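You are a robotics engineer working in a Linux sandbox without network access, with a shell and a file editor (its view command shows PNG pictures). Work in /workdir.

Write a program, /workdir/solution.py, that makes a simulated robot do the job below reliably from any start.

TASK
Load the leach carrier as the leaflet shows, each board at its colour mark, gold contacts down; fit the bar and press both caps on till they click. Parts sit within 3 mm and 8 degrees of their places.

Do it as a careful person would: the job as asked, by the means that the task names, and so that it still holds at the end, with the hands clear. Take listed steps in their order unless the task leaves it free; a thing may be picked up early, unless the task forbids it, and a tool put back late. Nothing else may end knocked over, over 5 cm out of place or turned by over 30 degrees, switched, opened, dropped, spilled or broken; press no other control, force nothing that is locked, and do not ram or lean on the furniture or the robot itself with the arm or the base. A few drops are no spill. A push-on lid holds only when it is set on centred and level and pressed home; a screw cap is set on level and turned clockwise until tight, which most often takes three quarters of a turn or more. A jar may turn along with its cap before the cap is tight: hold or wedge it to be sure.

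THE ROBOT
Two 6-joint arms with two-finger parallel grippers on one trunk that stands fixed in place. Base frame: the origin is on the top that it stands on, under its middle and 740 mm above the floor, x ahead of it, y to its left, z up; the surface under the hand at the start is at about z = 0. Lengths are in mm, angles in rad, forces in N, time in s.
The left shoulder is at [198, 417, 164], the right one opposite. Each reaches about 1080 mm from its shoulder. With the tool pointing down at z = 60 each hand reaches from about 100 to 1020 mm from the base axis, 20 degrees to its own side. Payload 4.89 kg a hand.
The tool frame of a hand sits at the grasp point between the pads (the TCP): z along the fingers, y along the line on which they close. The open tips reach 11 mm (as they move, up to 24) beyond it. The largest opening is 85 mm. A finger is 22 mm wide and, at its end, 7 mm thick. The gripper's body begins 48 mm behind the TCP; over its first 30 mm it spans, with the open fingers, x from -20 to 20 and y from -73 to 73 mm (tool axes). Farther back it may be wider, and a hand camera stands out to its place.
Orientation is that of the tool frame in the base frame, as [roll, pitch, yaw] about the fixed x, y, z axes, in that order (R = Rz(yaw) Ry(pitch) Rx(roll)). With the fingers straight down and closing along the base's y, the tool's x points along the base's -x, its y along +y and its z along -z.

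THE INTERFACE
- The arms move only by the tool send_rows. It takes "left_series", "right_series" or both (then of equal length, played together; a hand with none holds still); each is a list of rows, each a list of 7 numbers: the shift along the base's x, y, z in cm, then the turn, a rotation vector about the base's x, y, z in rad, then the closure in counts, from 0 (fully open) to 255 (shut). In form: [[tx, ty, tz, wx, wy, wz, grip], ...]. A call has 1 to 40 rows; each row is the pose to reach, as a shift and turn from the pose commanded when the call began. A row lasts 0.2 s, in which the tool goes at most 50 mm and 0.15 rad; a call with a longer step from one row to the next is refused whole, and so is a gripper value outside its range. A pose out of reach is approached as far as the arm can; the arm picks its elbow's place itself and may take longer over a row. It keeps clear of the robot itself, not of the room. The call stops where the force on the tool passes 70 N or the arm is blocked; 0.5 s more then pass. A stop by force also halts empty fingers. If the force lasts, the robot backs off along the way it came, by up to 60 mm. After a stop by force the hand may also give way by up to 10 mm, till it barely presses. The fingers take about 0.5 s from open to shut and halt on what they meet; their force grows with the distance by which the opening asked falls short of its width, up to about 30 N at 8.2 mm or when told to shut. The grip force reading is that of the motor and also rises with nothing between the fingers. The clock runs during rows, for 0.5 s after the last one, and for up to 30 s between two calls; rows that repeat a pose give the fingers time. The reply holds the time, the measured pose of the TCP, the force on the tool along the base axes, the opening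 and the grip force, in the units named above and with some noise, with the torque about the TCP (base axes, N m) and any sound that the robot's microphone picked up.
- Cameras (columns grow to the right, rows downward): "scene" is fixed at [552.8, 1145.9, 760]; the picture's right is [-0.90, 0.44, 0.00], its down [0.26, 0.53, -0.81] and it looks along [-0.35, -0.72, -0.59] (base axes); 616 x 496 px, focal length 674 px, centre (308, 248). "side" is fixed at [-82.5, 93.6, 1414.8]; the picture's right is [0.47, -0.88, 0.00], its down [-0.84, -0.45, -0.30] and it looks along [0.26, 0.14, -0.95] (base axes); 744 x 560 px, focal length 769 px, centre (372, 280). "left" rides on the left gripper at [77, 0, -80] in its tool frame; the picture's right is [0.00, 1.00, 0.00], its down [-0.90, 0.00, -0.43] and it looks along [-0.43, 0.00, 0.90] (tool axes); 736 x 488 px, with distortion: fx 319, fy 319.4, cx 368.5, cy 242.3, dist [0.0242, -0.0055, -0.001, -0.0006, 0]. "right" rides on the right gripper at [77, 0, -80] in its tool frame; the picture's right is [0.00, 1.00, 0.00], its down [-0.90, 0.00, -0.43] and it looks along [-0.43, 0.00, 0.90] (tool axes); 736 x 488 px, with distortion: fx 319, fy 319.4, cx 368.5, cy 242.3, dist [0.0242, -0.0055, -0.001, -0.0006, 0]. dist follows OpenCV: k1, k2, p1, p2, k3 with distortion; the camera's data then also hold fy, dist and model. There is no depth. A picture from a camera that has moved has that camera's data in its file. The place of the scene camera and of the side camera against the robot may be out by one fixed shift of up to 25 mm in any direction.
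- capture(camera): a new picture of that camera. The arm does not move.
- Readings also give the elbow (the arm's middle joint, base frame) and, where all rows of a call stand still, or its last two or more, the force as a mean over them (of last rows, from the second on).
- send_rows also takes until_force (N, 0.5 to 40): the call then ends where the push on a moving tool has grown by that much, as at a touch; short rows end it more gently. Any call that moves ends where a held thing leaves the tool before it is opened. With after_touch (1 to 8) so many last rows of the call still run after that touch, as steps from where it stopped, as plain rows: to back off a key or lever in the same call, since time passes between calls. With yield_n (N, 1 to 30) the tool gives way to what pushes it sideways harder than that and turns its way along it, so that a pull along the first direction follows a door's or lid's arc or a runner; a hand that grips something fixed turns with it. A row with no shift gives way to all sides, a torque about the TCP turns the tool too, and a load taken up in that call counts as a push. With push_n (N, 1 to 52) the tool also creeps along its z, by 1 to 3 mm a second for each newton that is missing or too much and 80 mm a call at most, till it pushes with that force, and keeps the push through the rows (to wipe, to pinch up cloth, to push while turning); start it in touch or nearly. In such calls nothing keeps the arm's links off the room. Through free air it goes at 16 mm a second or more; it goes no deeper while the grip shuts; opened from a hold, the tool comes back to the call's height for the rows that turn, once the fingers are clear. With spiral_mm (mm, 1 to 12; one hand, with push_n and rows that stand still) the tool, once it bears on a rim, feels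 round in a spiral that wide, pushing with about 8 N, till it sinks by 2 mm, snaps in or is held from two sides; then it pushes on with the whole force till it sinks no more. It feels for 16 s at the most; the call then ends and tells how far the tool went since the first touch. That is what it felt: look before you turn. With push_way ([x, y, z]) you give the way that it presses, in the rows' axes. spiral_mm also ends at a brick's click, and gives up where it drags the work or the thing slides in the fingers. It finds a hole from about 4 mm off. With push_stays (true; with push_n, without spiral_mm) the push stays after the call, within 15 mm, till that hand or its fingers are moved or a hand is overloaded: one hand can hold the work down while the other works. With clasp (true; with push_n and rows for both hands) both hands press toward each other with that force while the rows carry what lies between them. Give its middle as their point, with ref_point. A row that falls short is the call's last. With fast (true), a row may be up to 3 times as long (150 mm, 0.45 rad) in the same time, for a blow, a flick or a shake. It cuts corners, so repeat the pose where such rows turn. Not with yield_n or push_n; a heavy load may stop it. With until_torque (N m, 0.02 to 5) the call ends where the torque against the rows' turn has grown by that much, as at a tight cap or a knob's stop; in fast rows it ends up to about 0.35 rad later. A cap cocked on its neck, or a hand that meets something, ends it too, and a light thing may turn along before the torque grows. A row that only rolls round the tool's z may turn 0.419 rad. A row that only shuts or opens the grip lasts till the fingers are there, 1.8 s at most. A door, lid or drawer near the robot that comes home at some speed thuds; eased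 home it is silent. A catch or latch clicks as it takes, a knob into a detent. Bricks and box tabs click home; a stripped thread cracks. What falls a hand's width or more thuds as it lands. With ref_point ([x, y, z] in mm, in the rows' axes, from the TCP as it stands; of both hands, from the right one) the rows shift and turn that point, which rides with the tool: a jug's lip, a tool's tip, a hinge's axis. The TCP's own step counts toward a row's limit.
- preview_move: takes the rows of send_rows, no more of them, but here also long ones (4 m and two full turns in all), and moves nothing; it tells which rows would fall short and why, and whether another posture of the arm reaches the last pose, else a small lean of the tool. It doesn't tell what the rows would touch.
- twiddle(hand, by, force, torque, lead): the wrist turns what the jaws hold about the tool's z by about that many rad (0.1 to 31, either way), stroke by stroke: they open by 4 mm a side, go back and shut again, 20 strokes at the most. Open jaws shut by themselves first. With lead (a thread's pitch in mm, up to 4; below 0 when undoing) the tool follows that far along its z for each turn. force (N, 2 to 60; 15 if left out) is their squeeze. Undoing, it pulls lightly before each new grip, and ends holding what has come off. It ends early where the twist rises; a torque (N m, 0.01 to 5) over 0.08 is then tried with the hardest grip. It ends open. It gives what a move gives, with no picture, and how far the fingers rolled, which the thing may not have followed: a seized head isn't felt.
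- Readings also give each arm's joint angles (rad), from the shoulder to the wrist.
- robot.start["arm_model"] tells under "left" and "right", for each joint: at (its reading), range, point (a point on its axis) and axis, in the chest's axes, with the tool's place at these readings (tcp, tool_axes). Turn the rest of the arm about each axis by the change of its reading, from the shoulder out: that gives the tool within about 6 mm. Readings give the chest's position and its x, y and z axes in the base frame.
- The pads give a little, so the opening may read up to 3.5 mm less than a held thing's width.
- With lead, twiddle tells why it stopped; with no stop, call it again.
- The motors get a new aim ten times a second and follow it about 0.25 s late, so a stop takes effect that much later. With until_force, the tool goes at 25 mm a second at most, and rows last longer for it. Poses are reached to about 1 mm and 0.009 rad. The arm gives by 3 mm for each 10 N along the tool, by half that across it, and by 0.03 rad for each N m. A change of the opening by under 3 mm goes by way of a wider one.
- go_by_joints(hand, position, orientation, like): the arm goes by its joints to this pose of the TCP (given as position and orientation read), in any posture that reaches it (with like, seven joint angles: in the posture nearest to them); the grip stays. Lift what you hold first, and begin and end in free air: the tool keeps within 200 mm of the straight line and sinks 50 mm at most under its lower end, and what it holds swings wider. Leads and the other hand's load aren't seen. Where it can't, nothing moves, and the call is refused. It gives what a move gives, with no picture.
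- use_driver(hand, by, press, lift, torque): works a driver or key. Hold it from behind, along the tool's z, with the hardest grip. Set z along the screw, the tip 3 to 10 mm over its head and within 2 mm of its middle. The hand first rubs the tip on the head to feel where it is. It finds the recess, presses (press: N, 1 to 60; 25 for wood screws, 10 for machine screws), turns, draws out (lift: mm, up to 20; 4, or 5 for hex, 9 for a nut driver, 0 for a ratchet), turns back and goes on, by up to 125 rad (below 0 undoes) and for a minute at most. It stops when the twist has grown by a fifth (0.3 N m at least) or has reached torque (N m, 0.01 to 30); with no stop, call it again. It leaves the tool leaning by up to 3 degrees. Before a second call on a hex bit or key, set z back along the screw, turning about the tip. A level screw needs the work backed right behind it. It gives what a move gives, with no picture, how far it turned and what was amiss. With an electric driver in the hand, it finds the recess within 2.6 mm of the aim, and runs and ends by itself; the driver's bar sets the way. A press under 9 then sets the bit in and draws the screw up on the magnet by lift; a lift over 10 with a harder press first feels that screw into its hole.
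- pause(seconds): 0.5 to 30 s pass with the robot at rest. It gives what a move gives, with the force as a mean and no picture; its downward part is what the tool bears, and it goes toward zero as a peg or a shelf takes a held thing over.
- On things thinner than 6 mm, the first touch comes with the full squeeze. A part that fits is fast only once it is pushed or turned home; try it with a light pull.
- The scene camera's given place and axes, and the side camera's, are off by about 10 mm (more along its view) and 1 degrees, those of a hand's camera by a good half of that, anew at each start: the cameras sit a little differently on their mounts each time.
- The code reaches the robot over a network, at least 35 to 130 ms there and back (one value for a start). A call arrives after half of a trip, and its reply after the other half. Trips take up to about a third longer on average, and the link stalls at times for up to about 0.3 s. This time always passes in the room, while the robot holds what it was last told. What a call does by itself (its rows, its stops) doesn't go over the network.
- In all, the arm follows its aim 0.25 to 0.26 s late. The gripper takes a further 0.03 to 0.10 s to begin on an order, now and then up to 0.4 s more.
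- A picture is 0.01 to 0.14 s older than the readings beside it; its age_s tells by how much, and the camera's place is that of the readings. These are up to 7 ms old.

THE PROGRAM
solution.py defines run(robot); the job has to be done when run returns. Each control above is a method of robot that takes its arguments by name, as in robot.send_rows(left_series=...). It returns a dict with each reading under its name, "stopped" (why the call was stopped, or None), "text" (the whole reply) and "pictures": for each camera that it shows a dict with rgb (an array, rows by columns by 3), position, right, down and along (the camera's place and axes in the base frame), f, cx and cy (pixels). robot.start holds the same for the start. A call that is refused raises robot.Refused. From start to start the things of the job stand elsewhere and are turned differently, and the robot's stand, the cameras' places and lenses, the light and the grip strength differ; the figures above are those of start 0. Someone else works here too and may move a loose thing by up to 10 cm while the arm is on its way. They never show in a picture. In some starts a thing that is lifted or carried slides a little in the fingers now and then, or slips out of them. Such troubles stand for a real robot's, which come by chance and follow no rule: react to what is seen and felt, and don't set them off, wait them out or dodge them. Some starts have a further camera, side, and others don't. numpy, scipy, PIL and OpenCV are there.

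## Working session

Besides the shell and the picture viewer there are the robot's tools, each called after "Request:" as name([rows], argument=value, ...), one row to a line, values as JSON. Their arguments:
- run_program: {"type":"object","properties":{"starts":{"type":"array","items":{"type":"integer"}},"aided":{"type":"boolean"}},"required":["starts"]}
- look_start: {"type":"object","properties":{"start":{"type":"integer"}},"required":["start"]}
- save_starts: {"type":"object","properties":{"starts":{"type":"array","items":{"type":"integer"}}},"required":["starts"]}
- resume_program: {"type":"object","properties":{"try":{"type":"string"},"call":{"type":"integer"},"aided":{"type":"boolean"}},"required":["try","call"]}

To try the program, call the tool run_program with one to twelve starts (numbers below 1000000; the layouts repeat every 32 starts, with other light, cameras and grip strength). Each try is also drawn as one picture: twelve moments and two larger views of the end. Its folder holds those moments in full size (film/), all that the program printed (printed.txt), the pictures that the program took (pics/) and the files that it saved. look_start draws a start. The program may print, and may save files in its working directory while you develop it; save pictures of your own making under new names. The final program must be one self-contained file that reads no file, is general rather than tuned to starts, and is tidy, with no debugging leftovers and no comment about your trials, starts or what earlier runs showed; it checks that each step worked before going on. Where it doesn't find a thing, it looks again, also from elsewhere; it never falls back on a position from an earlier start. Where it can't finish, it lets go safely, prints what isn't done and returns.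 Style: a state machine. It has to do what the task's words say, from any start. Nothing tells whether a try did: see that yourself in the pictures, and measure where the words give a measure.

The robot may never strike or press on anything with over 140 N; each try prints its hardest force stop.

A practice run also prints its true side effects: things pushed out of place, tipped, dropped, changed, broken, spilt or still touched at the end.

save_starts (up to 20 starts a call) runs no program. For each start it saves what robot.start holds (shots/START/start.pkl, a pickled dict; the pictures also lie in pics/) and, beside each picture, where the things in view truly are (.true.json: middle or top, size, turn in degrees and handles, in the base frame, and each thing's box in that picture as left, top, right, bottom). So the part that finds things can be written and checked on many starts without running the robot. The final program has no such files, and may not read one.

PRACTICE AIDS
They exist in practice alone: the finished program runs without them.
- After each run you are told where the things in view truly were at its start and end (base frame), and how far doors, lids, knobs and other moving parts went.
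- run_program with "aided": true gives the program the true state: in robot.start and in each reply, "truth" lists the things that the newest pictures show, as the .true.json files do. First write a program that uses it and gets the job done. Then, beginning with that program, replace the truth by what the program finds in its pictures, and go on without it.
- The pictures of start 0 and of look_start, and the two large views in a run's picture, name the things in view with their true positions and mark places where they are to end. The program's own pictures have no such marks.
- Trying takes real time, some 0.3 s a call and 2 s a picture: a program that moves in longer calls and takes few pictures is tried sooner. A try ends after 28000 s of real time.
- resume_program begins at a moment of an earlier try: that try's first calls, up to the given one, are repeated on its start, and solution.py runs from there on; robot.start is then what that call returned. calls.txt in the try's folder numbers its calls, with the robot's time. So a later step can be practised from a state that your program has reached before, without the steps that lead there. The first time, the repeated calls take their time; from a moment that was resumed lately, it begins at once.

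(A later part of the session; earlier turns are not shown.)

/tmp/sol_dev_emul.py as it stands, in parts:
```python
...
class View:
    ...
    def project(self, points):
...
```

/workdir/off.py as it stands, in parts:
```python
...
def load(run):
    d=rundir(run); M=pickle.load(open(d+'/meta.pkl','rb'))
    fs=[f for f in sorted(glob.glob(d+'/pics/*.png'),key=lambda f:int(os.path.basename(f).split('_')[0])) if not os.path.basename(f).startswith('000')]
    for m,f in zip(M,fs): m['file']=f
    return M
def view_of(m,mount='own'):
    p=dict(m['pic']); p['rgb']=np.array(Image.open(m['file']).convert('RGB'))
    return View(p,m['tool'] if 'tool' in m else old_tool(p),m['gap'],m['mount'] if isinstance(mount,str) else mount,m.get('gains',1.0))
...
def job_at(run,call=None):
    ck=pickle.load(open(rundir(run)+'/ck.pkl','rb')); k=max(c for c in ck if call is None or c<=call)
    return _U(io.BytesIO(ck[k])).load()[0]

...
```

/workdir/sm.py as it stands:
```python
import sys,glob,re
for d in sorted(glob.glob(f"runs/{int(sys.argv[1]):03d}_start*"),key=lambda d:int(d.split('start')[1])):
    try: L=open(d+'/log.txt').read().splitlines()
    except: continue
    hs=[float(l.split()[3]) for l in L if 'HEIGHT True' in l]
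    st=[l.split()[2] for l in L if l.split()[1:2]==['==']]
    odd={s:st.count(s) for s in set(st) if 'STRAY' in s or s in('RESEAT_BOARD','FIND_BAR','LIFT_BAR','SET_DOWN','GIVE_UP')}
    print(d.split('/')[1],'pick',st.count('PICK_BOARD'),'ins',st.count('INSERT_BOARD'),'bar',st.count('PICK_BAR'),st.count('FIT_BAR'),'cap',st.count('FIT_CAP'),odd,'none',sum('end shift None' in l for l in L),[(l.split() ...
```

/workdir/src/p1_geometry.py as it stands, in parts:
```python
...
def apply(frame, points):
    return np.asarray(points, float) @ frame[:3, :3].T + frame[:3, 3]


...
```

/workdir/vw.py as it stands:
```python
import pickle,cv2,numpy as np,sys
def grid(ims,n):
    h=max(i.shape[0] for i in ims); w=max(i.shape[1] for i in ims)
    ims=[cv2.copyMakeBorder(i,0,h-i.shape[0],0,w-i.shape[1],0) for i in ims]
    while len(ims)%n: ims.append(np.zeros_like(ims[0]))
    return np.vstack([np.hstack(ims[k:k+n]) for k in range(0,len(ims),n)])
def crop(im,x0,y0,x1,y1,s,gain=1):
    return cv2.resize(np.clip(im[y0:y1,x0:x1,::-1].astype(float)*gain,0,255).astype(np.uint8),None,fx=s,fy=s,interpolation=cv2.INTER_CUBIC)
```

Request:
run_program(starts=[200,201,202,203,204,205,206,207,208,209,210,211])

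```text
start 200: the program ran to its end; ended at 925 s after 604 calls; force stops 0; side effects: none; picture: runs/049_start200/film.png
truly, at the start (base frame, mm): leach carrier middle [251.0, 147.0, 29.0], turned 153.0 degrees; green desktop board middle [250.0, 423.0, 23.0], turned -11.0 degrees; green desktop board middle [233.0, 337.0, 23.0], turned -11.0 degrees; green desktop board middle [235.0, -87.0, 23.0], turned -22.0 degrees; yellow divider middle [237.0, 359.0, 23.0], turned -11.0 degrees; blue laptop board middle [210.0, 409.0, 23.0], turned -11.0 degrees; blue laptop board middle [281.0, 395.0, 23.0], turned -11.0 degrees; blue laptop board middle [209.0, -53.0, 23.0], turned -22.0 degrees; blue laptop board middle [276.0, -80.0, 23.0], turned -22.0 degrees; blue laptop board middle [176.0, -134.0, 23.0], turned -22.0 degrees; blue laptop board middle [243.0, -162.0, 23.0], turned -22.0 degrees; yellow divider middle [226.0, -107.0, 23.0], turned -22.0 degrees; red desktop board middle [254.0, 445.0, 23.0], turned -11.0 degrees; red desktop board middle [241.0, 380.0, 23.0], turned -11.0 degrees; red desktop board middle [218.0, -128.0, 23.0], turned -22.0 degrees; grey clamp bar middle [483.0, 68.0, 24.0], turned -87.0 degrees
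truly, at the end (base frame, mm): leach carrier middle [252.0, 148.0, 29.0], turned 153.0 degrees; green desktop board middle [305.0, 120.0, 23.0], turned -117.0 degrees; green desktop board middle [323.0, 111.0, 23.0], turned -117.0 degrees; green desktop board middle [341.0, 102.0, 23.0], turned -117.0 degrees; yellow divider middle [287.0, 130.0, 23.0], turned 63.0 degrees; blue laptop board middle [250.0, 188.0, 23.0], turned -117.0 degrees; blue laptop board middle [286.0, 171.0, 23.0], turned -117.0 degrees; blue laptop board middle [268.0, 179.0, 23.0], turned -117.0 degrees; blue laptop board middle [218.0, 125.0, 23.0], turned -117.0 degrees; blue laptop board middle [253.0, 106.0, 23.0], turned -117.0 degrees; blue laptop board middle [235.0, 116.0, 23.0], turned -117.0 degrees; yellow divider middle [216.0, 167.0, 23.0], turned 63.0 degrees; red desktop board middle [198.0, 175.0, 23.0], turned -117.0 degrees; red desktop board middle [181.0, 185.0, 23.0], turned -117.0 degrees; red desktop board middle [163.0, 193.0, 23.0], turned -117.0 degrees; grey clamp bar middle [252.0, 148.0, 63.0], turned -27.0 degrees
PICK_BOARD: a part slipped out of the fingers
The carrier is loaded and closed.
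calls 604 pics 81 real 634

start 201: the program ran to its end; ended at 948 s after 610 calls; force stops 0; side effects: none; picture: runs/049_start201/film.png
truly, at the start (base frame, mm): leach carrier middle [276.0, 138.0, 29.0], turned 22.0 degrees; green desktop board middle [305.0, 445.0, 23.0], turned -2.0 degrees; green desktop board middle [302.0, 357.0, 23.0], turned -2.0 degrees; green desktop board middle [267.0, -45.0, 23.0], turned 1.0 degrees; yellow divider middle [303.0, 379.0, 23.0], turned -2.0 degrees; blue laptop board middle [268.0, 424.0, 23.0], turned -2.0 degrees; blue laptop board middle [340.0, 422.0, 23.0], turned -2.0 degrees; blue laptop board middle [230.0, -23.0, 23.0], turned 1.0 degrees; blue laptop board middle [302.0, -22.0, 23.0], turned 1.0 degrees; blue laptop board middle [232.0, -111.0, 23.0], turned 1.0 degrees; blue laptop board middle [304.0, -110.0, 23.0], turned 1.0 degrees; yellow divider middle [267.0, -67.0, 23.0], turned 1.0 degrees; red desktop board middle [306.0, 467.0, 23.0], turned -2.0 degrees; red desktop board middle [304.0, 401.0, 23.0], turned -2.0 degrees; red desktop board middle [267.0, -89.0, 23.0], turned 1.0 degrees; grey clamp bar middle [493.0, 100.0, 24.0], turned -95.0 degrees
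truly, at the end (base frame, mm): leach carrier middle [275.0, 137.0, 29.0], turned 22.0 degrees; green desktop board middle [220.0, 115.0, 23.0], turned 112.0 degrees; green desktop board middle [202.0, 108.0, 23.0], turned 112.0 degrees; green desktop board middle [183.0, 100.0, 23.0], turned 112.0 degrees; yellow divider middle [238.0, 123.0, 23.0], turned -68.0 degrees; blue laptop board middle [269.0, 97.0, 23.0], turned 112.0 degrees; blue laptop board middle [281.0, 179.0, 23.0], turned 112.0 degrees; blue laptop board middle [307.0, 112.0, 23.0], turned 112.0 degrees; blue laptop board middle [289.0, 104.0, 23.0], turned 112.0 degrees; blue laptop board middle [262.0, 171.0, 23.0], turned 112.0 degrees; blue laptop board middle [244.0, 163.0, 23.0], turned 112.0 degrees; yellow divider middle [312.0, 153.0, 23.0], turned 112.0 degrees; red desktop board middle [331.0, 161.0, 23.0], turned 112.0 degrees; red desktop board middle [350.0, 168.0, 23.0], turned 112.0 degrees; red desktop board middle [368.0, 175.0, 23.0], turned 112.0 degrees; grey clamp bar middle [275.0, 137.0, 63.0], turned 22.0 degrees
The carrier is loaded and closed.
calls 610 pics 94 real 621

start 202: the program ran to its end; ended at 872 s after 546 calls; force stops 0; side effects: none; picture: runs/049_start202/film.png
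truly, at the start (base frame, mm): leach carrier middle [267.0, 119.0, 29.0], turned 133.0 degrees; green desktop board middle [314.0, 404.0, 23.0], turned -2.0 degrees; green desktop board middle [311.0, 316.0, 23.0], turned -2.0 degrees; green desktop board middle [338.0, -95.0, 23.0], turned -2.0 degrees; yellow divider middle [312.0, 338.0, 23.0], turned -2.0 degrees; blue laptop board middle [277.0, 383.0, 23.0], turned -2.0 degrees; blue laptop board middle [349.0, 381.0, 23.0], turned -2.0 degrees; blue laptop board middle [303.0, -71.0, 23.0], turned -2.0 degrees; blue laptop board middle [375.0, -74.0, 23.0], turned -2.0 degrees; blue laptop board middle [299.0, -159.0, 23.0], turned -2.0 degrees; blue laptop board middle [371.0, -162.0, 23.0], turned -2.0 degrees; yellow divider middle [337.0, -117.0, 23.0], turned -2.0 degrees; red desktop board middle [315.0, 426.0, 23.0], turned -2.0 degrees; red desktop board middle [312.0, 360.0, 23.0], turned -2.0 degrees; red desktop board middle [336.0, -139.0, 23.0], turned -2.0 degrees; grey clamp bar middle [477.0, 152.0, 24.0], turned -85.0 degrees
truly, at the end (base frame, mm): leach carrier middle [267.0, 119.0, 29.0], turned 133.0 degrees; green desktop board middle [308.0, 75.0, 23.0], turned -137.0 degrees; green desktop board middle [322.0, 61.0, 23.0], turned -137.0 degrees; green desktop board middle [336.0, 46.0, 23.0], turned -137.0 degrees; yellow divider middle [239.0, 148.0, 23.0], turned 43.0 degrees; blue laptop board middle [307.0, 130.0, 23.0], turned -137.0 degrees; blue laptop board middle [254.0, 79.0, 23.0], turned -137.0 degrees; blue laptop board middle [240.0, 94.0, 23.0], turned -137.0 degrees; blue laptop board middle [292.0, 143.0, 23.0], turned -137.0 degrees; blue laptop board middle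 [227.0, 109.0, 23.0], turned -137.0 degrees; blue laptop board middle [279.0, 158.0, 23.0], turned -137.0 degrees; yellow divider middle [294.0, 90.0, 23.0], turned -137.0 degrees; red desktop board middle [227.0, 162.0, 23.0], turned -137.0 degrees; red desktop board middle [212.0, 178.0, 23.0], turned -137.0 degrees; red desktop board middle [199.0, 192.0, 23.0], turned -137.0 degrees; grey clamp bar middle [266.0, 119.0, 63.0], turned -47.0 degrees
PICK_BAR: a part slipped out of the fingers
The carrier is loaded and closed.
calls 546 pics 77 real 620

start 203: the program ran to its end; ended at 928 s after 613 calls; force stops 0; side effects: none; picture: runs/049_start203/film.png
truly, at the start (base frame, mm): leach carrier middle [227.0, 126.0, 29.0], turned -166.0 degrees; green desktop board middle [324.0, 374.0, 23.0], turned 2.0 degrees; green desktop board middle [327.0, 286.0, 23.0], turned 2.0 degrees; green desktop board middle [241.0, -100.0, 23.0], turned -24.0 degrees; yellow divider middle [326.0, 308.0, 23.0], turned 2.0 degrees; blue laptop board middle [288.0, 351.0, 23.0], turned 2.0 degrees; blue laptop board middle [360.0, 353.0, 23.0], turned 2.0 degrees; blue laptop board middle [217.0, -66.0, 23.0], turned -24.0 degrees; blue laptop board middle [283.0, -94.0, 23.0], turned -24.0 degrees; blue laptop board middle [182.0, -146.0, 23.0], turned -24.0 degrees; blue laptop board middle [248.0, -175.0, 23.0], turned -24.0 degrees; yellow divider middle [232.0, -120.0, 23.0], turned -24.0 degrees; red desktop board middle [323.0, 396.0, 23.0], turned 2.0 degrees; red desktop board middle [325.0, 330.0, 23.0], turned 2.0 degrees; red desktop board middle [224.0, -140.0, 23.0], turned -24.0 degrees; grey clamp bar middle [460.0, 96.0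, 24.0], turned -89.0 degrees
truly, at the end (base frame, mm): leach carrier middle [228.0, 127.0, 29.0], turned -166.0 degrees; green desktop board middle [286.0, 143.0, 23.0], turned -76.0 degrees; green desktop board middle [306.0, 147.0, 23.0], turned -76.0 degrees; green desktop board middle [325.0, 153.0, 23.0], turned -76.0 degrees; yellow divider middle [189.0, 117.0, 23.0], turned -76.0 degrees; blue laptop board middle [235.0, 93.0, 23.0], turned -76.0 degrees; blue laptop board middle [216.0, 88.0, 23.0], turned -76.0 degrees; blue laptop board middle [200.0, 158.0, 23.0], turned -76.0 degrees; blue laptop board middle [256.0, 97.0, 23.0], turned -76.0 degrees; blue laptop board middle [238.0, 168.0, 23.0], turned -75.0 degrees; blue laptop board middle [219.0, 163.0, 23.0], turned -76.0 degrees; yellow divider middle [267.0, 138.0, 23.0], turned -76.0 degrees; red desktop board middle [150.0, 107.0, 23.0], turned -76.0 degrees; red desktop board middle [169.0, 113.0, 23.0], turned -76.0 degrees; red desktop board middle [132.0, 103.0, 23.0], turned -76.0 degrees; grey clamp bar middle [228.0, 127.0, 63.0], turned 14.0 degrees
PICK_BOARD: a part slipped out of the fingers
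PICK_BOARD: the fingers met something on their way to a part
The carrier is loaded and closed.
calls 613 pics 90 real 637

start 204: the program ran to its end; ended at 1299 s after 777 calls; force stops 0; side effects: none; picture: runs/049_start204/film.png
truly, at the start (base frame, mm): leach carrier middle [222.0, 119.0, 29.0], turned 2.0 degrees; green desktop board middle [268.0, 376.0, 23.0], turned -16.0 degrees; green desktop board middle [243.0, 291.0, 23.0], turned -16.0 degrees; green desktop board middle [287.0, -49.0, 23.0], turned -18.0 degrees; yellow divider middle [249.0, 312.0, 23.0], turned -16.0 degrees; blue laptop board middle [227.0, 365.0, 23.0], turned -16.0 degrees; blue laptop board middle [296.0, 344.0, 23.0], turned -16.0 degrees; blue laptop board middle [259.0, -17.0, 23.0], turned -18.0 degrees; blue laptop board middle [328.0, -40.0, 23.0], turned -18.0 degrees; blue laptop board middle [232.0, -101.0, 23.0], turned -18.0 degrees; blue laptop board middle [300.0, -123.0, 23.0], turned -18.0 degrees; yellow divider middle [280.0, -70.0, 23.0], turned -18.0 degrees; red desktop board middle [274.0, 397.0, 23.0], turned -16.0 degrees; red desktop board middle [255.0, 333.0, 23.0], turned -16.0 degrees; red desktop board middle [273.0, -91.0, 23.0], turned -18.0 degrees; grey clamp bar middle [423.0, 170.0, 24.0], turned -90.0 degrees
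truly, at the end (base frame, mm): leach carrier middle [220.0, 119.0, 29.0], turned 2.0 degrees; green desktop board middle [160.0, 117.0, 23.0], turned 92.0 degrees; green desktop board middle [120.0, 114.0, 23.0], turned 92.0 degrees; green desktop board middle [140.0, 115.0, 23.0], turned 92.0 degrees; yellow divider middle [180.0, 118.0, 23.0], turned -88.0 degrees; blue laptop board middle [241.0, 84.0, 23.0], turned 92.0 degrees; blue laptop board middle [223.0, 82.0, 23.0], turned 92.0 degrees; blue laptop board middle [219.0, 154.0, 23.0], turned 92.0 degrees; blue laptop board middle [199.0, 153.0, 23.0], turned 92.0 degrees; blue laptop board middle [202.0, 83.0, 23.0], turned 92.0 degrees; blue laptop board middle [238.0, 156.0, 23.0], turned 92.0 degrees; yellow divider middle [260.0, 120.0, 23.0], turned -88.0 degrees; red desktop board middle [300.0, 121.0, 23.0], turned 92.0 degrees; red desktop board middle [280.0, 121.0, 23.0], turned 92.0 degrees; red desktop board middle [320.0, 122.0, 23.0], turned 92.0 degrees; grey clamp bar middle [220.0, 118.0, 63.0], turned 2.0 degrees
INSERT_BOARD: a part slipped out of the fingers
PICK_BOARD: a part slipped out of the fingers
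The carrier is loaded and closed.
calls 777 pics 124 real 849

start 205: the program ran to its end; ended at 934 s after 639 calls; force stops 0; side effects: none; picture: runs/049_start205/film.png
truly, at the start (base frame, mm): leach carrier middle [227.0, 79.0, 29.0], turned -166.0 degrees; green desktop board middle [326.0, 387.0, 23.0], turned -26.0 degrees; green desktop board middle [288.0, 309.0, 23.0], turned -26.0 degrees; green desktop board middle [321.0, -116.0, 23.0], turned 1.0 degrees; yellow divider middle [297.0, 328.0, 23.0], turned -26.0 degrees; blue laptop board middle [284.0, 384.0, 23.0], turned -26.0 degrees; blue laptop board middle [349.0, 352.0, 23.0], turned -26.0 degrees; blue laptop board middle [284.0, -95.0, 23.0], turned 1.0 degrees; blue laptop board middle [356.0, -94.0, 23.0], turned 1.0 degrees; blue laptop board middle [286.0, -183.0, 23.0], turned 1.0 degrees; blue laptop board middle [358.0, -182.0, 23.0], turned 1.0 degrees; yellow divider middle [321.0, -138.0, 23.0], turned 1.0 degrees; red desktop board middle [336.0, 407.0, 23.0], turned -26.0 degrees; red desktop board middle [307.0, 348.0, 23.0], turned -26.0 degrees; red desktop board middle [322.0, -160.0, 23.0], turned 1.0 degrees; grey clamp bar middle [453.0, 105.0, 24.0], turned -93.0 degrees
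truly, at the end (base frame, mm): leach carrier middle [229.0, 80.0, 29.0], turned -166.0 degrees; green desktop board middle [287.0, 95.0, 23.0], turned -76.0 degrees; green desktop board middle [307.0, 100.0, 23.0], turned -76.0 degrees; green desktop board middle [326.0, 104.0, 23.0], turned -76.0 degrees; yellow divider middle [191.0, 71.0, 23.0], turned 104.0 degrees; blue laptop board middle [239.0, 119.0, 23.0], turned -76.0 degrees; blue laptop board middle [218.0, 41.0, 23.0], turned -76.0 degrees; blue laptop board middle [256.0, 51.0, 23.0], turned -76.0 degrees; blue laptop board middle [238.0, 45.0, 23.0], turned -76.0 degrees; blue laptop board middle [220.0, 115.0, 23.0], turned -76.0 degrees; blue laptop board middle [201.0, 111.0, 23.0], turned -76.0 degrees; yellow divider middle [269.0, 90.0, 23.0], turned -76.0 degrees; red desktop board middle [151.0, 61.0, 23.0], turned -76.0 degrees; red desktop board middle [170.0, 66.0, 23.0], turned -76.0 degrees; red desktop board middle [131.0, 57.0, 23.0], turned -76.0 degrees; grey clamp bar middle [229.0, 81.0, 63.0], turned 14.0 degrees
PICK_BOARD: a part slipped out of the fingers
PICK_BOARD: the fingers met something on their way to a part
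The carrier is loaded and closed.
calls 639 pics 81 real 646

start 206: the program ran to its end; ended at 1044 s after 677 calls; force stops 0; side effects: none; picture: runs/049_start206/film.png
truly, at the start (base frame, mm): leach carrier middle [222.0, 176.0, 29.0], turned 18.0 degrees; green desktop board middle [233.0, 424.0, 23.0], turned 13.0 degrees; green desktop board middle [253.0, 338.0, 23.0], turned 13.0 degrees; green desktop board middle [277.0, -71.0, 23.0], turned 8.0 degrees; yellow divider middle [248.0, 359.0, 23.0], turned 13.0 degrees; blue laptop board middle [203.0, 394.0, 23.0], turned 13.0 degrees; blue laptop board middle [273.0, 410.0, 23.0], turned 13.0 degrees; blue laptop board middle [238.0, -54.0, 23.0], turned 8.0 degrees; blue laptop board middle [309.0, -44.0, 23.0], turned 8.0 degrees; blue laptop board middle [250.0, -141.0, 23.0], turned 8.0 degrees; blue laptop board middle [321.0, -131.0, 23.0], turned 8.0 degrees; yellow divider middle [280.0, -93.0, 23.0], turned 8.0 degrees; red desktop board middle [228.0, 445.0, 23.0], turned 13.0 degrees; red desktop board middle [243.0, 381.0, 23.0], turned 13.0 degrees; red desktop board middle [283.0, -115.0, 23.0], turned 8.0 degrees; grey clamp bar middle [430.0, 145.0, 24.0], turned -88.0 degrees
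truly, at the end (base frame, mm): leach carrier middle [222.0, 177.0, 29.0], turned 18.0 degrees; green desktop board middle [166.0, 158.0, 23.0], turned 108.0 degrees; green desktop board middle [146.0, 152.0, 23.0], turned 108.0 degrees; green desktop board middle [127.0, 147.0, 23.0], turned 108.0 degrees; yellow divider middle [184.0, 164.0, 23.0], turned -72.0 degrees; blue laptop board middle [233.0, 143.0, 23.0], turned 108.0 degrees; blue laptop board middle [252.0, 148.0, 23.0], turned 108.0 degrees; blue laptop board middle [211.0, 211.0, 23.0], turned 108.0 degrees; blue laptop board middle [192.0, 206.0, 23.0], turned 108.0 degrees; blue laptop board middle [214.0, 136.0, 23.0], turned 108.0 degrees; blue laptop board middle [230.0, 217.0, 23.0], turned 108.0 degrees; yellow divider middle [260.0, 190.0, 23.0], turned 108.0 degrees; red desktop board middle [299.0, 201.0, 23.0], turned 108.0 degrees; red desktop board middle [279.0, 196.0, 23.0], turned 108.0 degrees; red desktop board middle [317.0, 208.0, 23.0], turned 108.0 degrees; grey clamp bar middle [222.0, 178.0, 63.0], turned 18.0 degrees
PICK_BAR: a part slipped out of the fingers
FIT_CAP: a part slipped out of the fingers
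The carrier is loaded and closed.
calls 677 pics 102 real 682

start 207: the program ran to its end; ended at 884 s after 580 calls; force stops 0; side effects: none; picture: runs/049_start207/film.png
truly, at the start (base frame, mm): leach carrier middle [237.0, 116.0, 29.0], turned -79.0 degrees; green desktop board middle [256.0, 423.0, 23.0], turned -5.0 degrees; green desktop board middle [249.0, 335.0, 23.0], turned -5.0 degrees; green desktop board middle [393.0, -110.0, 23.0], turned 4.0 degrees; yellow divider middle [251.0, 357.0, 23.0], turned -5.0 degrees; blue laptop board middle [218.0, 404.0, 23.0], turned -5.0 degrees; blue laptop board middle [290.0, 398.0, 23.0], turned -5.0 degrees; blue laptop board middle [356.0, -90.0, 23.0], turned 4.0 degrees; blue laptop board middle [428.0, -85.0, 23.0], turned 4.0 degrees; blue laptop board middle [362.0, -178.0, 23.0], turned 4.0 degrees; blue laptop board middle [434.0, -173.0, 23.0], turned 4.0 degrees; yellow divider middle [395.0, -132.0, 23.0], turned 4.0 degrees; red desktop board middle [258.0, 445.0, 23.0], turned -5.0 degrees; red desktop board middle [252.0, 379.0, 23.0], turned -5.0 degrees; red desktop board middle [396.0, -154.0, 23.0], turned 4.0 degrees; grey clamp bar middle [406.0, 97.0, 24.0], turned 77.0 degrees
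truly, at the end (base frame, mm): leach carrier middle [237.0, 116.0, 29.0], turned -79.0 degrees; green desktop board middle [222.0, 195.0, 23.0], turned 11.0 degrees; green desktop board middle [226.0, 175.0, 23.0], turned 10.0 degrees; green desktop board middle [219.0, 214.0, 23.0], turned 11.0 degrees; yellow divider middle [245.0, 76.0, 23.0], turned -169.0 degrees; blue laptop board middle [202.0, 109.0, 23.0], turned 11.0 degrees; blue laptop board middle [198.0, 130.0, 23.0], turned 11.0 degrees; blue laptop board middle [268.0, 142.0, 23.0], turned 11.0 degrees; blue laptop board middle [276.0, 103.0, 23.0], turned 11.0 degrees; blue laptop board middle [204.0, 89.0, 23.0], turned 10.0 degrees; blue laptop board middle [272.0, 122.0, 23.0], turned 11.0 degrees; yellow divider middle [230.0, 155.0, 23.0], turned 11.0 degrees; red desktop board middle [247.0, 58.0, 23.0], turned 11.0 degrees; red desktop board middle [251.0, 37.0, 23.0], turned 11.0 degrees; red desktop board middle [255.0, 17.0, 23.0], turned 11.0 degrees; grey clamp bar middle [236.0, 116.0, 63.0], turned 101.0 degrees
The carrier is loaded and closed.
calls 580 pics 82 real 587

start 208: the program ran to its end; ended at 1085 s after 692 calls; force stops 0; side effects: none; picture: runs/049_start208/film.png
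truly, at the start (base frame, mm): leach carrier middle [225.0, 114.0, 29.0], turned -78.0 degrees; green desktop board middle [349.0, 430.0, 23.0], turned 3.0 degrees; green desktop board middle [353.0, 342.0, 23.0], turned 3.0 degrees; green desktop board middle [323.0, -130.0, 23.0], turned 0.0 degrees; yellow divider middle [352.0, 364.0, 23.0], turned 3.0 degrees; blue laptop board middle [314.0, 406.0, 23.0], turned 3.0 degrees; blue laptop board middle [386.0, 410.0, 23.0], turned 3.0 degrees; blue laptop board middle [287.0, -108.0, 23.0], turned 0.0 degrees; blue laptop board middle [359.0, -108.0, 23.0], turned 0.0 degrees; blue laptop board middle [287.0, -196.0, 23.0], turned 0.0 degrees; blue laptop board middle [359.0, -196.0, 23.0], turned 0.0 degrees; yellow divider middle [323.0, -152.0, 23.0], turned 0.0 degrees; red desktop board middle [348.0, 452.0, 23.0], turned 3.0 degrees; red desktop board middle [351.0, 386.0, 23.0], turned 3.0 degrees; red desktop board middle [323.0, -174.0, 23.0], turned 0.0 degrees; grey clamp bar middle [426.0, 124.0, 24.0], turned -87.0 degrees
truly, at the end (base frame, mm): leach carrier middle [225.0, 113.0, 29.0], turned -78.0 degrees; green desktop board middle [208.0, 191.0, 23.0], turned 12.0 degrees; green desktop board middle [213.0, 172.0, 23.0], turned 12.0 degrees; green desktop board middle [206.0, 211.0, 23.0], turned 12.0 degrees; yellow divider middle [218.0, 152.0, 23.0], turned 12.0 degrees; blue laptop board middle [194.0, 86.0, 23.0], turned 12.0 degrees; blue laptop board middle [257.0, 140.0, 23.0], turned 12.0 degrees; blue laptop board middle [264.0, 101.0, 23.0], turned 12.0 degrees; blue laptop board middle [261.0, 120.0, 23.0], turned 12.0 degrees; blue laptop board middle [191.0, 106.0, 23.0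], turned 12.0 degrees; blue laptop board middle [186.0, 125.0, 23.0], turned 12.0 degrees; yellow divider middle [234.0, 74.0, 23.0], turned -168.0 degrees; red desktop board middle [237.0, 54.0, 23.0], turned 12.0 degrees; red desktop board middle [243.0, 35.0, 23.0], turned 12.0 degrees; red desktop board middle [246.0, 15.0, 23.0], turned 12.0 degrees; grey clamp bar middle [226.0, 113.0, 63.0], turned -78.0 degrees
The carrier is loaded and closed.
calls 692 pics 107 real 687

start 209: the program ran to its end; ended at 910 s after 629 calls; force stops 0; side effects: none; picture: runs/049_start209/film.png
truly, at the start (base frame, mm): leach carrier middle [326.0, 129.0, 29.0], turned 96.0 degrees; green desktop board middle [319.0, 402.0, 23.0], turned 3.0 degrees; green desktop board middle [324.0, 314.0, 23.0], turned 3.0 degrees; green desktop board middle [441.0, -116.0, 23.0], turned -27.0 degrees; yellow divider middle [322.0, 336.0, 23.0], turned 3.0 degrees; blue laptop board middle [284.0, 378.0, 23.0], turned 3.0 degrees; blue laptop board middle [356.0, 382.0, 23.0], turned 3.0 degrees; blue laptop board middle [419.0, -80.0, 23.0], turned -27.0 degrees; blue laptop board middle [483.0, -113.0, 23.0], turned -27.0 degrees; blue laptop board middle [379.0, -158.0, 23.0], turned -27.0 degrees; blue laptop board middle [443.0, -191.0, 23.0], turned -27.0 degrees; yellow divider middle [431.0, -136.0, 23.0], turned -27.0 degrees; red desktop board middle [318.0, 424.0, 23.0], turned 3.0 degrees; red desktop board middle [321.0, 358.0, 23.0], turned 3.0 degrees; red desktop board middle [421.0, -155.0, 23.0], turned -27.0 degrees; grey clamp bar middle [451.0, 145.0, 24.0], turned -90.0 degrees
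truly, at the end (base frame, mm): leach carrier middle [325.0, 129.0, 29.0], turned 96.0 degrees; green desktop board middle [334.0, 49.0, 23.0], turned -174.0 degrees; green desktop board middle [331.0, 69.0, 23.0], turned -174.0 degrees; green desktop board middle [335.0, 30.0, 23.0], turned -174.0 degrees; yellow divider middle [329.0, 88.0, 23.0], turned -174.0 degrees; blue laptop board middle [363.0, 112.0, 23.0], turned -174.0 degrees; blue laptop board middle [292.0, 106.0, 23.0], turned -174.0 degrees; blue laptop board middle [362.0, 133.0, 23.0], turned -174.0 degrees; blue laptop board middle [288.0, 145.0, 23.0], turned -174.0 degrees; blue laptop board middle [360.0, 153.0, 23.0], turned -174.0 degrees; blue laptop board middle [290.0, 125.0, 23.0], turned -174.0 degrees; yellow divider middle [321.0, 169.0, 23.0], turned 6.0 degrees; red desktop board middle [318.0, 209.0, 23.0], turned -174.0 degrees; red desktop board middle [319.0, 189.0, 23.0], turned -174.0 degrees; red desktop board middle [315.0, 229.0, 23.0], turned -174.0 degrees; grey clamp bar middle [325.0, 130.0, 63.0], turned -84.0 degrees
PICK_BOARD: a part slipped out of the fingers
PICK_BOARD: a part slipped out of the fingers
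The carrier is loaded and closed.
calls 629 pics 95 real 653

start 210: the program ran to its end; ended at 969 s after 653 calls; force stops 0; side effects: none; picture: runs/049_start210/film.png
truly, at the start (base frame, mm): leach carrier middle [343.0, 181.0, 29.0], turned -93.0 degrees; green desktop board middle [305.0, 484.0, 23.0], turned -12.0 degrees; green desktop board middle [287.0, 398.0, 23.0], turned -12.0 degrees; green desktop board middle [282.0, -66.0, 23.0], turned -5.0 degrees; yellow divider middle [292.0, 419.0, 23.0], turned -12.0 degrees; blue laptop board middle [265.0, 469.0, 23.0], turned -12.0 degrees; blue laptop board middle [336.0, 455.0, 23.0], turned -12.0 degrees; blue laptop board middle [248.0, -41.0, 23.0], turned -5.0 degrees; blue laptop board middle [319.0, -47.0, 23.0], turned -5.0 degrees; blue laptop board middle [240.0, -129.0, 23.0], turned -5.0 degrees; blue laptop board middle [312.0, -135.0, 23.0], turned -5.0 degrees; yellow divider middle [280.0, -88.0, 23.0], turned -5.0 degrees; red desktop board middle [310.0, 505.0, 23.0], turned -12.0 degrees; red desktop board middle [296.0, 441.0, 23.0], turned -12.0 degrees; red desktop board middle [278.0, -110.0, 23.0], turned -5.0 degrees; grey clamp bar middle [472.0, 246.0, 24.0], turned -93.0 degrees
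truly, at the end (base frame, mm): leach carrier middle [343.0, 181.0, 29.0], turned -92.0 degrees; green desktop board middle [346.0, 261.0, 23.0], turned -2.0 degrees; green desktop board middle [345.0, 241.0, 23.0], turned -3.0 degrees; green desktop board middle [348.0, 281.0, 23.0], turned -3.0 degrees; yellow divider middle [344.0, 221.0, 23.0], turned -2.0 degrees; blue laptop board middle [307.0, 202.0, 23.0], turned -2.0 degrees; blue laptop board middle [379.0, 199.0, 23.0], turned -2.0 degrees; blue laptop board middle [378.0, 159.0, 23.0], turned -3.0 degrees; blue laptop board middle [379.0, 179.0, 23.0], turned -2.0 degrees; blue laptop board middle [305.0, 163.0, 23.0], turned -3.0 degrees; blue laptop board middle [306.0, 182.0, 23.0], turned -2.0 degrees; yellow divider middle [341.0, 141.0, 23.0], turned -2.0 degrees; red desktop board middle [340.0, 121.0, 23.0], turned -2.0 degrees; red desktop board middle [339.0, 80.0, 23.0], turned -2.0 degrees; red desktop board middle [339.0, 101.0, 23.0], turned -2.0 degrees; grey clamp bar middle [344.0, 182.0, 63.0], turned 88.0 degrees
PICK_BOARD: a part slipped out of the fingers
PICK_BOARD: a part slipped out of the fingers
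PICK_BAR: the fingers missed a part
The carrier is loaded and closed.
calls 653 pics 101 real 669

start 211: the program ran to its end; ended at 854 s after 601 calls; force stops 0; side effects: none; picture: runs/049_start211/film.png
truly, at the start (base frame, mm): leach carrier middle [250.0, 133.0, 29.0], turned -152.0 degrees; green desktop board middle [338.0, 411.0, 23.0], turned 12.0 degrees; green desktop board middle [357.0, 326.0, 23.0], turned 12.0 degrees; green desktop board middle [338.0, -133.0, 23.0], turned -24.0 degrees; yellow divider middle [353.0, 347.0, 23.0], turned 12.0 degrees; blue laptop board middle [308.0, 382.0, 23.0], turned 12.0 degrees; blue laptop board middle [378.0, 398.0, 23.0], turned 12.0 degrees; blue laptop board middle [315.0, -98.0, 23.0], turned -24.0 degrees; blue laptop board middle [380.0, -128.0, 23.0], turned -24.0 degrees; blue laptop board middle [279.0, -179.0, 23.0], turned -24.0 degrees; blue laptop board middle [344.0, -208.0, 23.0], turned -24.0 degrees; yellow divider middle [329.0, -153.0, 23.0], turned -24.0 degrees; red desktop board middle [334.0, 433.0, 23.0], turned 12.0 degrees; red desktop board middle [348.0, 368.0, 23.0], turned 12.0 degrees; red desktop board middle [321.0, -173.0, 23.0], turned -24.0 degrees; grey clamp bar middle [478.0, 45.0, 24.0], turned -93.0 degrees
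truly, at the end (base frame, mm): leach carrier middle [250.0, 134.0, 29.0], turned -152.0 degrees; green desktop board middle [304.0, 162.0, 23.0], turned -62.0 degrees; green desktop board middle [321.0, 172.0, 23.0], turned -62.0 degrees; green desktop board middle [339.0, 181.0, 23.0], turned -62.0 degrees; yellow divider middle [215.0, 116.0, 23.0], turned -62.0 degrees; blue laptop board middle [266.0, 103.0, 23.0], turned -62.0 degrees; blue laptop board middle [249.0, 92.0, 23.0], turned -62.0 degrees; blue laptop board middle [284.0, 112.0, 23.0], turned -62.0 degrees; blue laptop board middle [215.0, 156.0, 23.0], turned -62.0 degrees; blue laptop board middle [251.0, 176.0, 23.0], turned -62.0 degrees; blue laptop board middle [234.0, 166.0, 23.0], turned -62.0 degrees; yellow divider middle [285.0, 154.0, 23.0], turned 118.0 degrees; red desktop board middle [180.0, 96.0, 23.0], turned -62.0 degrees; red desktop board middle [198.0, 107.0, 23.0], turned -62.0 degrees; red desktop board middle [162.0, 88.0, 23.0], turned -62.0 degrees; grey clamp bar middle [251.0, 134.0, 63.0], turned 28.0 degrees
PICK_BOARD: a part slipped out of the fingers
PICK_BAR: a part slipped out of the fingers
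The carrier is loaded and closed.
calls 601 pics 89 real 609
```

```bash
cd /workdir; python3 sm.py 49 | cut -c1-260; grep -h DOUBTFUL runs/049_start*/log.txt | cut -c1-150; python3 - <<'E'
import glob,re,numpy as np
R=[]
for f in sorted(glob.glob('runs/049_start*/log.txt')):
    for l in open(f):
        if ' seated ' in l:
            w=l.replace('[',' ').replace(']',' ').split()
            R.append((f[14:17],float(w[2]),float(w[3]),np.nan if w[4]=='None' else float(w[4]),*map(float,w[5:8])))
G=[r for r in R if r[4]>=0.4 and r[3]>=0.45]
print(len(R),len(G)); print('tilt mm',np.percentile([abs(r[6]-r[5])/r[4] for r in G],[50,90,99,100])); print('mean',np.percentile([abs(r[6]+r[5])/2 for r in G],[50,90,99,100]))
print('low share',[r for r in R if r[4]>=.4 and not r[3]>=.45][:60])
E
ls runs/049_start200/film; cat mont.py | head -20
```

```text
049_start200 pick 15 ins 14 bar 1 1 cap 2 {'FIND_STRAY': 1, 'RESEAT_BOARD': 4} none 0 [('284.0', "PICK_BOARD Dropped('a part slipped out of the fingers')")]
049_start201 pick 14 ins 14 bar 1 1 cap 2 {} none 0 []
049_start202 pick 14 ins 14 bar 1 1 cap 2 {'LIFT_BAR': 1, 'FIND_BAR': 1, 'RESEAT_BOARD': 1} none 0 [('673.7', "PICK_BAR Dropped('a part slipped out of the fingers')")]
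049_start203 pick 16 ins 14 bar 1 1 cap 2 {'FIND_STRAY': 1, 'RESEAT_BOARD': 2} none 0 [('190.2', "PICK_BOARD Dropped('a part slipped out of the fingers')"), ('286.2', "PICK_BOARD Trouble('the fingers met something on their way t")]
049_start204 pick 14 ins 14 bar 1 1 cap 2 {'INSPECT_STRAY': 1, 'FIND_STRAY': 4, 'DRAG_STRAY': 2, 'LIFT_STRAY': 1, 'PASS_STRAY': 1, 'RESEAT_BOARD': 2} none 1 [('220.2', "INSERT_BOARD Dropped('a part slipped out of the fingers')"), ('282.3', "PICK_BOARD Dropped(
049_start205 pick 16 ins 14 bar 1 1 cap 2 {'FIND_STRAY': 1, 'RESEAT_BOARD': 4} none 0 [('153.4', "PICK_BOARD Dropped('a part slipped out of the fingers')"), ('298.4', "PICK_BOARD Trouble('the fingers met something on their way t")]
049_start206 pick 14 ins 14 bar 2 1 cap 3 {'FIND_BAR': 1, 'RESEAT_BOARD': 1} none 1 [('859.4', "PICK_BAR Dropped('a part slipped out of the fingers')"), ('949.7', "FIT_CAP Dropped('a part slipped out of the fingers')")]
049_start207 pick 14 ins 14 bar 1 1 cap 2 {'RESEAT_BOARD': 2} none 0 []
049_start208 pick 14 ins 14 bar 1 1 cap 2 {} none 1 []
049_start209 pick 15 ins 14 bar 1 1 cap 2 {'FIND_STRAY': 2, 'PINCH_STRAY': 1, 'RESEAT_BOARD': 1} none 0 [('466.5', "PICK_BOARD Dropped('a part slipped out of the fingers')"), ('618.9', "PICK_BOARD Dropped('a part slipped out of the fingers')")]
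049_start210 pick 15 ins 14 bar 2 1 cap 2 {'FIND_STRAY': 3, 'PINCH_STRAY': 1, 'FIND_BAR': 1, 'RESEAT_BOARD': 1, 'RIGHT_STRAY': 1} none 1 [('281.1', "PICK_BOARD Dropped('a part slipped out of the fingers')"), ('677.3', "PICK_BOARD Dropped('a part slipped out of
049_start211 pick 15 ins 14 bar 2 1 cap 2 {'FIND_STRAY': 1, 'FIND_BAR': 1} none 0 [('431.6', "PICK_BOARD Dropped('a part slipped out of the fingers')"), ('684.7', "PICK_BAR Dropped('a part slipped out of the fingers')")]
  779.5 DOUBTFUL []
  646.3 DOUBTFUL [(-100.0, 0.0), (20.0, -35.9), (20.0, 35.9)]
  682.3 DOUBTFUL [(-100.0, 0.0), (-20.0, -35.9), (20.0, -35.9), (20.0, 35.9)]
  705.9 DOUBTFUL [(20.0, -35.9), (20.0, 35.9)]
  729.5 DOUBTFUL [(20.0, -35.9), (20.0, 35.9)]
  765.5 DOUBTFUL [(20.0, 35.9)]
  789.4 DOUBTFUL [(20.0, 35.9)]
  811.1 DOUBTFUL []
  651.5 DOUBTFUL []
  708.3 DOUBTFUL [(100.0, 0.0)]
  740.5 DOUBTFUL [(0.0, 35.9), (100.0, 0.0)]
  760.1 DOUBTFUL [(100.0, 0.0)]
  775.3 DOUBTFUL []
  948.5 DOUBTFUL [(-100.0, 0.0), (20.0, -35.9), (20.0, 35.9)]
  985.4 DOUBTFUL [(20.0, -35.9), (20.0, 35.9)]
 1022.4 DOUBTFUL [(-100.0, 0.0), (20.0, -35.9), (20.0, 35.9)]
 1046.8 DOUBTFUL [(20.0, -35.9), (20.0, 35.9)]
 1071.1 DOUBTFUL [(20.0, 35.9)]
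 1095.4 DOUBTFUL [(20.0, 35.9)]
 1117.7 DOUBTFUL []
  761.0 DOUBTFUL []
  688.1 DOUBTFUL [(-100.0, 0.0), (20.0, 35.9)]
  723.5 DOUBTFUL [(-100.0, 0.0), (20.0, -35.9), (20.0, 35.9)]
  746.6 DOUBTFUL [(20.0, -35.9), (20.0, 35.9)]
  769.9 DOUBTFUL [(20.0, -35.9), (20.0, 35.9)]
  793.1 DOUBTFUL [(20.0, 35.9)]
  816.4 DOUBTFUL [(20.0, 35.9)]
  837.9 DOUBTFUL []
  682.1 DOUBTFUL [(-100.0, 0.0)]
  718.6 DOUBTFUL [(-100.0, 0.0), (20.0, 35.9)]
  743.1 DOUBTFUL []
  655.6 DOUBTFUL [(-100.0, 0.0), (0.0, 35.9), (20.0, -35.9), (20.0, 35.9)]
  697.7 DOUBTFUL [(-100.0, 0.0), (0.0, 35.9), (20.0, -35.9), (20.0, 35.9)]
  739.5 DOUBTFUL [(20.0, -35.9), (20.0, 35.9)]
  782.8 DOUBTFUL [(20.0, -35.9), (20.0, 35.9)]
  824.4 DOUBTFUL [(0.0, 35.9), (20.0, 35.9)]
  848.6 DOUBTFUL [(20.0, 35.9)]
  885.0 DOUBTFUL [(20.0, 35.9)]
  921.4 DOUBTFUL [(0.0, 35.9)]
  950.6 DOUBTFUL []
  744.1 DOUBTFUL [(20.0, -35.9)]
  762.0 DOUBTFUL [(20.0, 35.9)]
  781.5 DOUBTFUL []
  747.1 DOUBTFUL []
  645.0 DOUBTFUL [(20.0, 35.9)]
  664.6 DOUBTFUL []
981 552
tilt mm [0.         0.85106383 1.93824561 3.57142857]
mean [0.6 2.  6.2 6.8]
low share [('200', 100.0, 0.0, 0.08, 1.61, -0.6, -0.6), ('201', -100.0, 0.0, 0.08, 0.97, -0.6, -0.6), ('201', 20.0, -35.9, 0.21, 0.57, -1.0, -1.8), ('201', 20.0, 35.9, 0.04, 0.57, -5.6, -8.4), ('201', -100.0, 0.0, 0.17, 0.93, -0.6, -0.6), ('201', 20.0, -35.9, 0.08, 0.41, 1.2, -2.8), ('201', 20.0, 35.9, 0.25, 0.41, 1.0, 1.8), ('201', -100.0, 0.0, 0.08, 0.97, -0.8, -0.8), ('201', 20.0, -35.9, 0.25, 0.57, -0.8, -1.2), ('201', 20.0, 35.9, 0.08, 0.57, 1.4, 1.0), ('201', -100.0, 0.0, 0.17, 0.94, 2.8, -4.8), ('201', 20.0, -35.9, 0.25, 0.41, -0.8, -0.8), ('201', 20.0, 35.9, 0.17, 0.41, 1.0, 1.8), ('201', 20.0, -35.9, 0.04, 0.57, 2.8, 11.2), ('201', 20.0, 35.9, 0.17, 0.57, 0.2, 1.8), ('201', 20.0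, -35.9, 0.21, 0.42, 0.0, 0.4), ('201', 20.0, 35.9, 0.25, 0.42, 1.0, 1.8), ('201', 20.0, -35.9, 0.17, 0.57, -1.4, -1.8), ('201', 20.0, 35.9, 0.0, 0.57, -7.0, -7.0), ('201', 20.0, -35.9, 0.29, 0.41, -1.0, -1.4), ('201', 20.0, 35.9, 0.25, 0.41, 1.6, 1.2), ('201', 20.0, 35.9, 0.0, 0.57, -7.0, -7.0), ('201', 100.0, 0.0, 0.38, 0.96, -0.8, -0.8), ('201', 20.0, 35.9, 0.25, 0.41, 1.8, 1.4), ('201', 20.0, 35.9, 0.08, 0.57, 0.0, 2.0), ('201', 20.0, 35.9, 0.25, 0.42, 1.0, 1.8), ('202', 20.0, 35.9, 0.42, 1.13, -1.2, -2.0), ('202', 80.0, 0.0, 0.17, 1.42, -0.8, 1.6), ('202', 100.0, 0.0, 0.12, 1.52, -1.4, 2.2), ('203', 100.0, 0.0, 0.12, 1.55, -2.0, -4.0), ('203', 100.0, 0.0, 0.08, 1.01, -2.8, -2.8), ('203', 100.0, 0.0, 0.08, 0.97, -2.6, -2.6), ('203', 0.0, 35.9, 0.38, 1.04, 2.6, 1.8), ('203', 100.0, 0.0, 0.12, 1.53, -2.0, -4.0), ('203', 0.0, 35.9, 0.29, 0.5, 2.2, 2.2), ('203', 100.0, 0.0, 0.08, 1.0, -3.0, -3.0), ('203', 100.0, 0.0, 0.12, 0.98, -3.6, -2.0), ('203', 20.0, 35.9, 0.33, 1.15, -1.2, -0.4), ('203', 100.0, 0.0, 0.0, 1.54, -7.0, -7.0), ('203', 100.0, 0.0, 0.08, 0.99, -2.4, -2.4), ('203', 100.0, 0.0, 0.08, 0.96, -3.0, -3.0), ('204', -100.0, 0.0, 0.17, 0.96, -0.4, -0.4), ('204', 20.0, -35.9, 0.0, 0.56, -7.0, -7.0), ('204', 20.0, 35.9, 0.12, 0.56, -1.2, -1.2), ('204', -100.0, 0.0, 0.25, 0.93, -0.8, 0.0), ('204', 20.0, -35.9, 0.29, 0.4, -1.0, -1.0), ('204', 20.0, 35.9, 0.12, 0.4, 0.2, -0.2), ('204', -100.0, 0.0, 0.08, 0.96, -0.2, -0.2), ('204', 20.0, -35.9, 0.21, 0.56, -1.6, -0.8), ('204', 20.0, 35.9, 0.21, 0.56, -1.2, -1.2), ('204', 20.0, -35.9, 0.08, 0.41, -0.2, -1.8), ('204', 20.0, 35.9, 0.08, 0.41, -5.6, 1.6), ('204', -100.0, 0.0, 0.12, 0.97, -1.4, 0.6), ('204', 20.0, -35.9, 0.29, 0.57, -1.0, -0.6), ('204', 20.0, 35.9, 0.12, 0.57, -0.2, -0.2), ('204', -100.0, 0.0, 0.42, 0.93, -0.2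, -0.6), ('204', -100.0, 0.0, nan, 0.4, -7.0, -7.0), ('204', 20.0, -35.9, 0.12, 0.56, -1.6, 0.0), ('204', 20.0, 35.9, 0.08, 0.56, -1.8, -1.0), ('204', 20.0, -35.9, 0.29, 0.41, -1.0, -1.0)]
00_0s.png
01_46s.png
02_73s.png
03_119s.png
04_167s.png
05_232s.png
06_291s.png
07_405s.png
08_557s.png
09_724s.png
10_803s.png
11_925s.png
import pickle, numpy as np, cv2
for cam in ['side','scene']:
  for b in range(2):
    ims=[]
    for i in range(b*6,b*6+6):
        s=pickle.load(open(f'shots/{i}/start.pkl','rb'))
        im=cv2.resize(s['pictures'][cam]['rgb'][:,:,::-1],(660,500))
        cv2.putText(im,str(i),(5,25),0,1,(0,255,0),2)
        ims.append(im)
    cv2.imwrite(f'v/m_{cam}{b}.png',np.vstack([np.hstack(ims[:3]),np.hstack(ims[3:])]))
```

```bash
cd /workdir; cat > t36.py <<'E'
exec(open('off.py').read())
ims=[]
for run in sys.argv[1].split(','):
    M=load(run); ks=[m['k'] for m in M if 'inspect_carrier' in m['by']][:2]
    job=job_at(run,M[ks[-1]]['call']+30)
    for k in ks:
        v=view_of(M[k]); c=v.project(apply(job.carrier.frame,[(0,0,30)]))[0]
        im=cv2.imread(M[k]['file']); x,y=int(np.clip(c[0]-160,0,416)),int(np.clip(c[1]-160,0,168))
        ims.append(cv2.resize(im[y:y+320,x:x+320],None,fx=2,fy=2,interpolation=cv2.INTER_CUBIC))
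cv2.imwrite('v/a.png',grid(ims,2))
E
python3 t36.py 49:201,49:203
```

```text
(no output)
```

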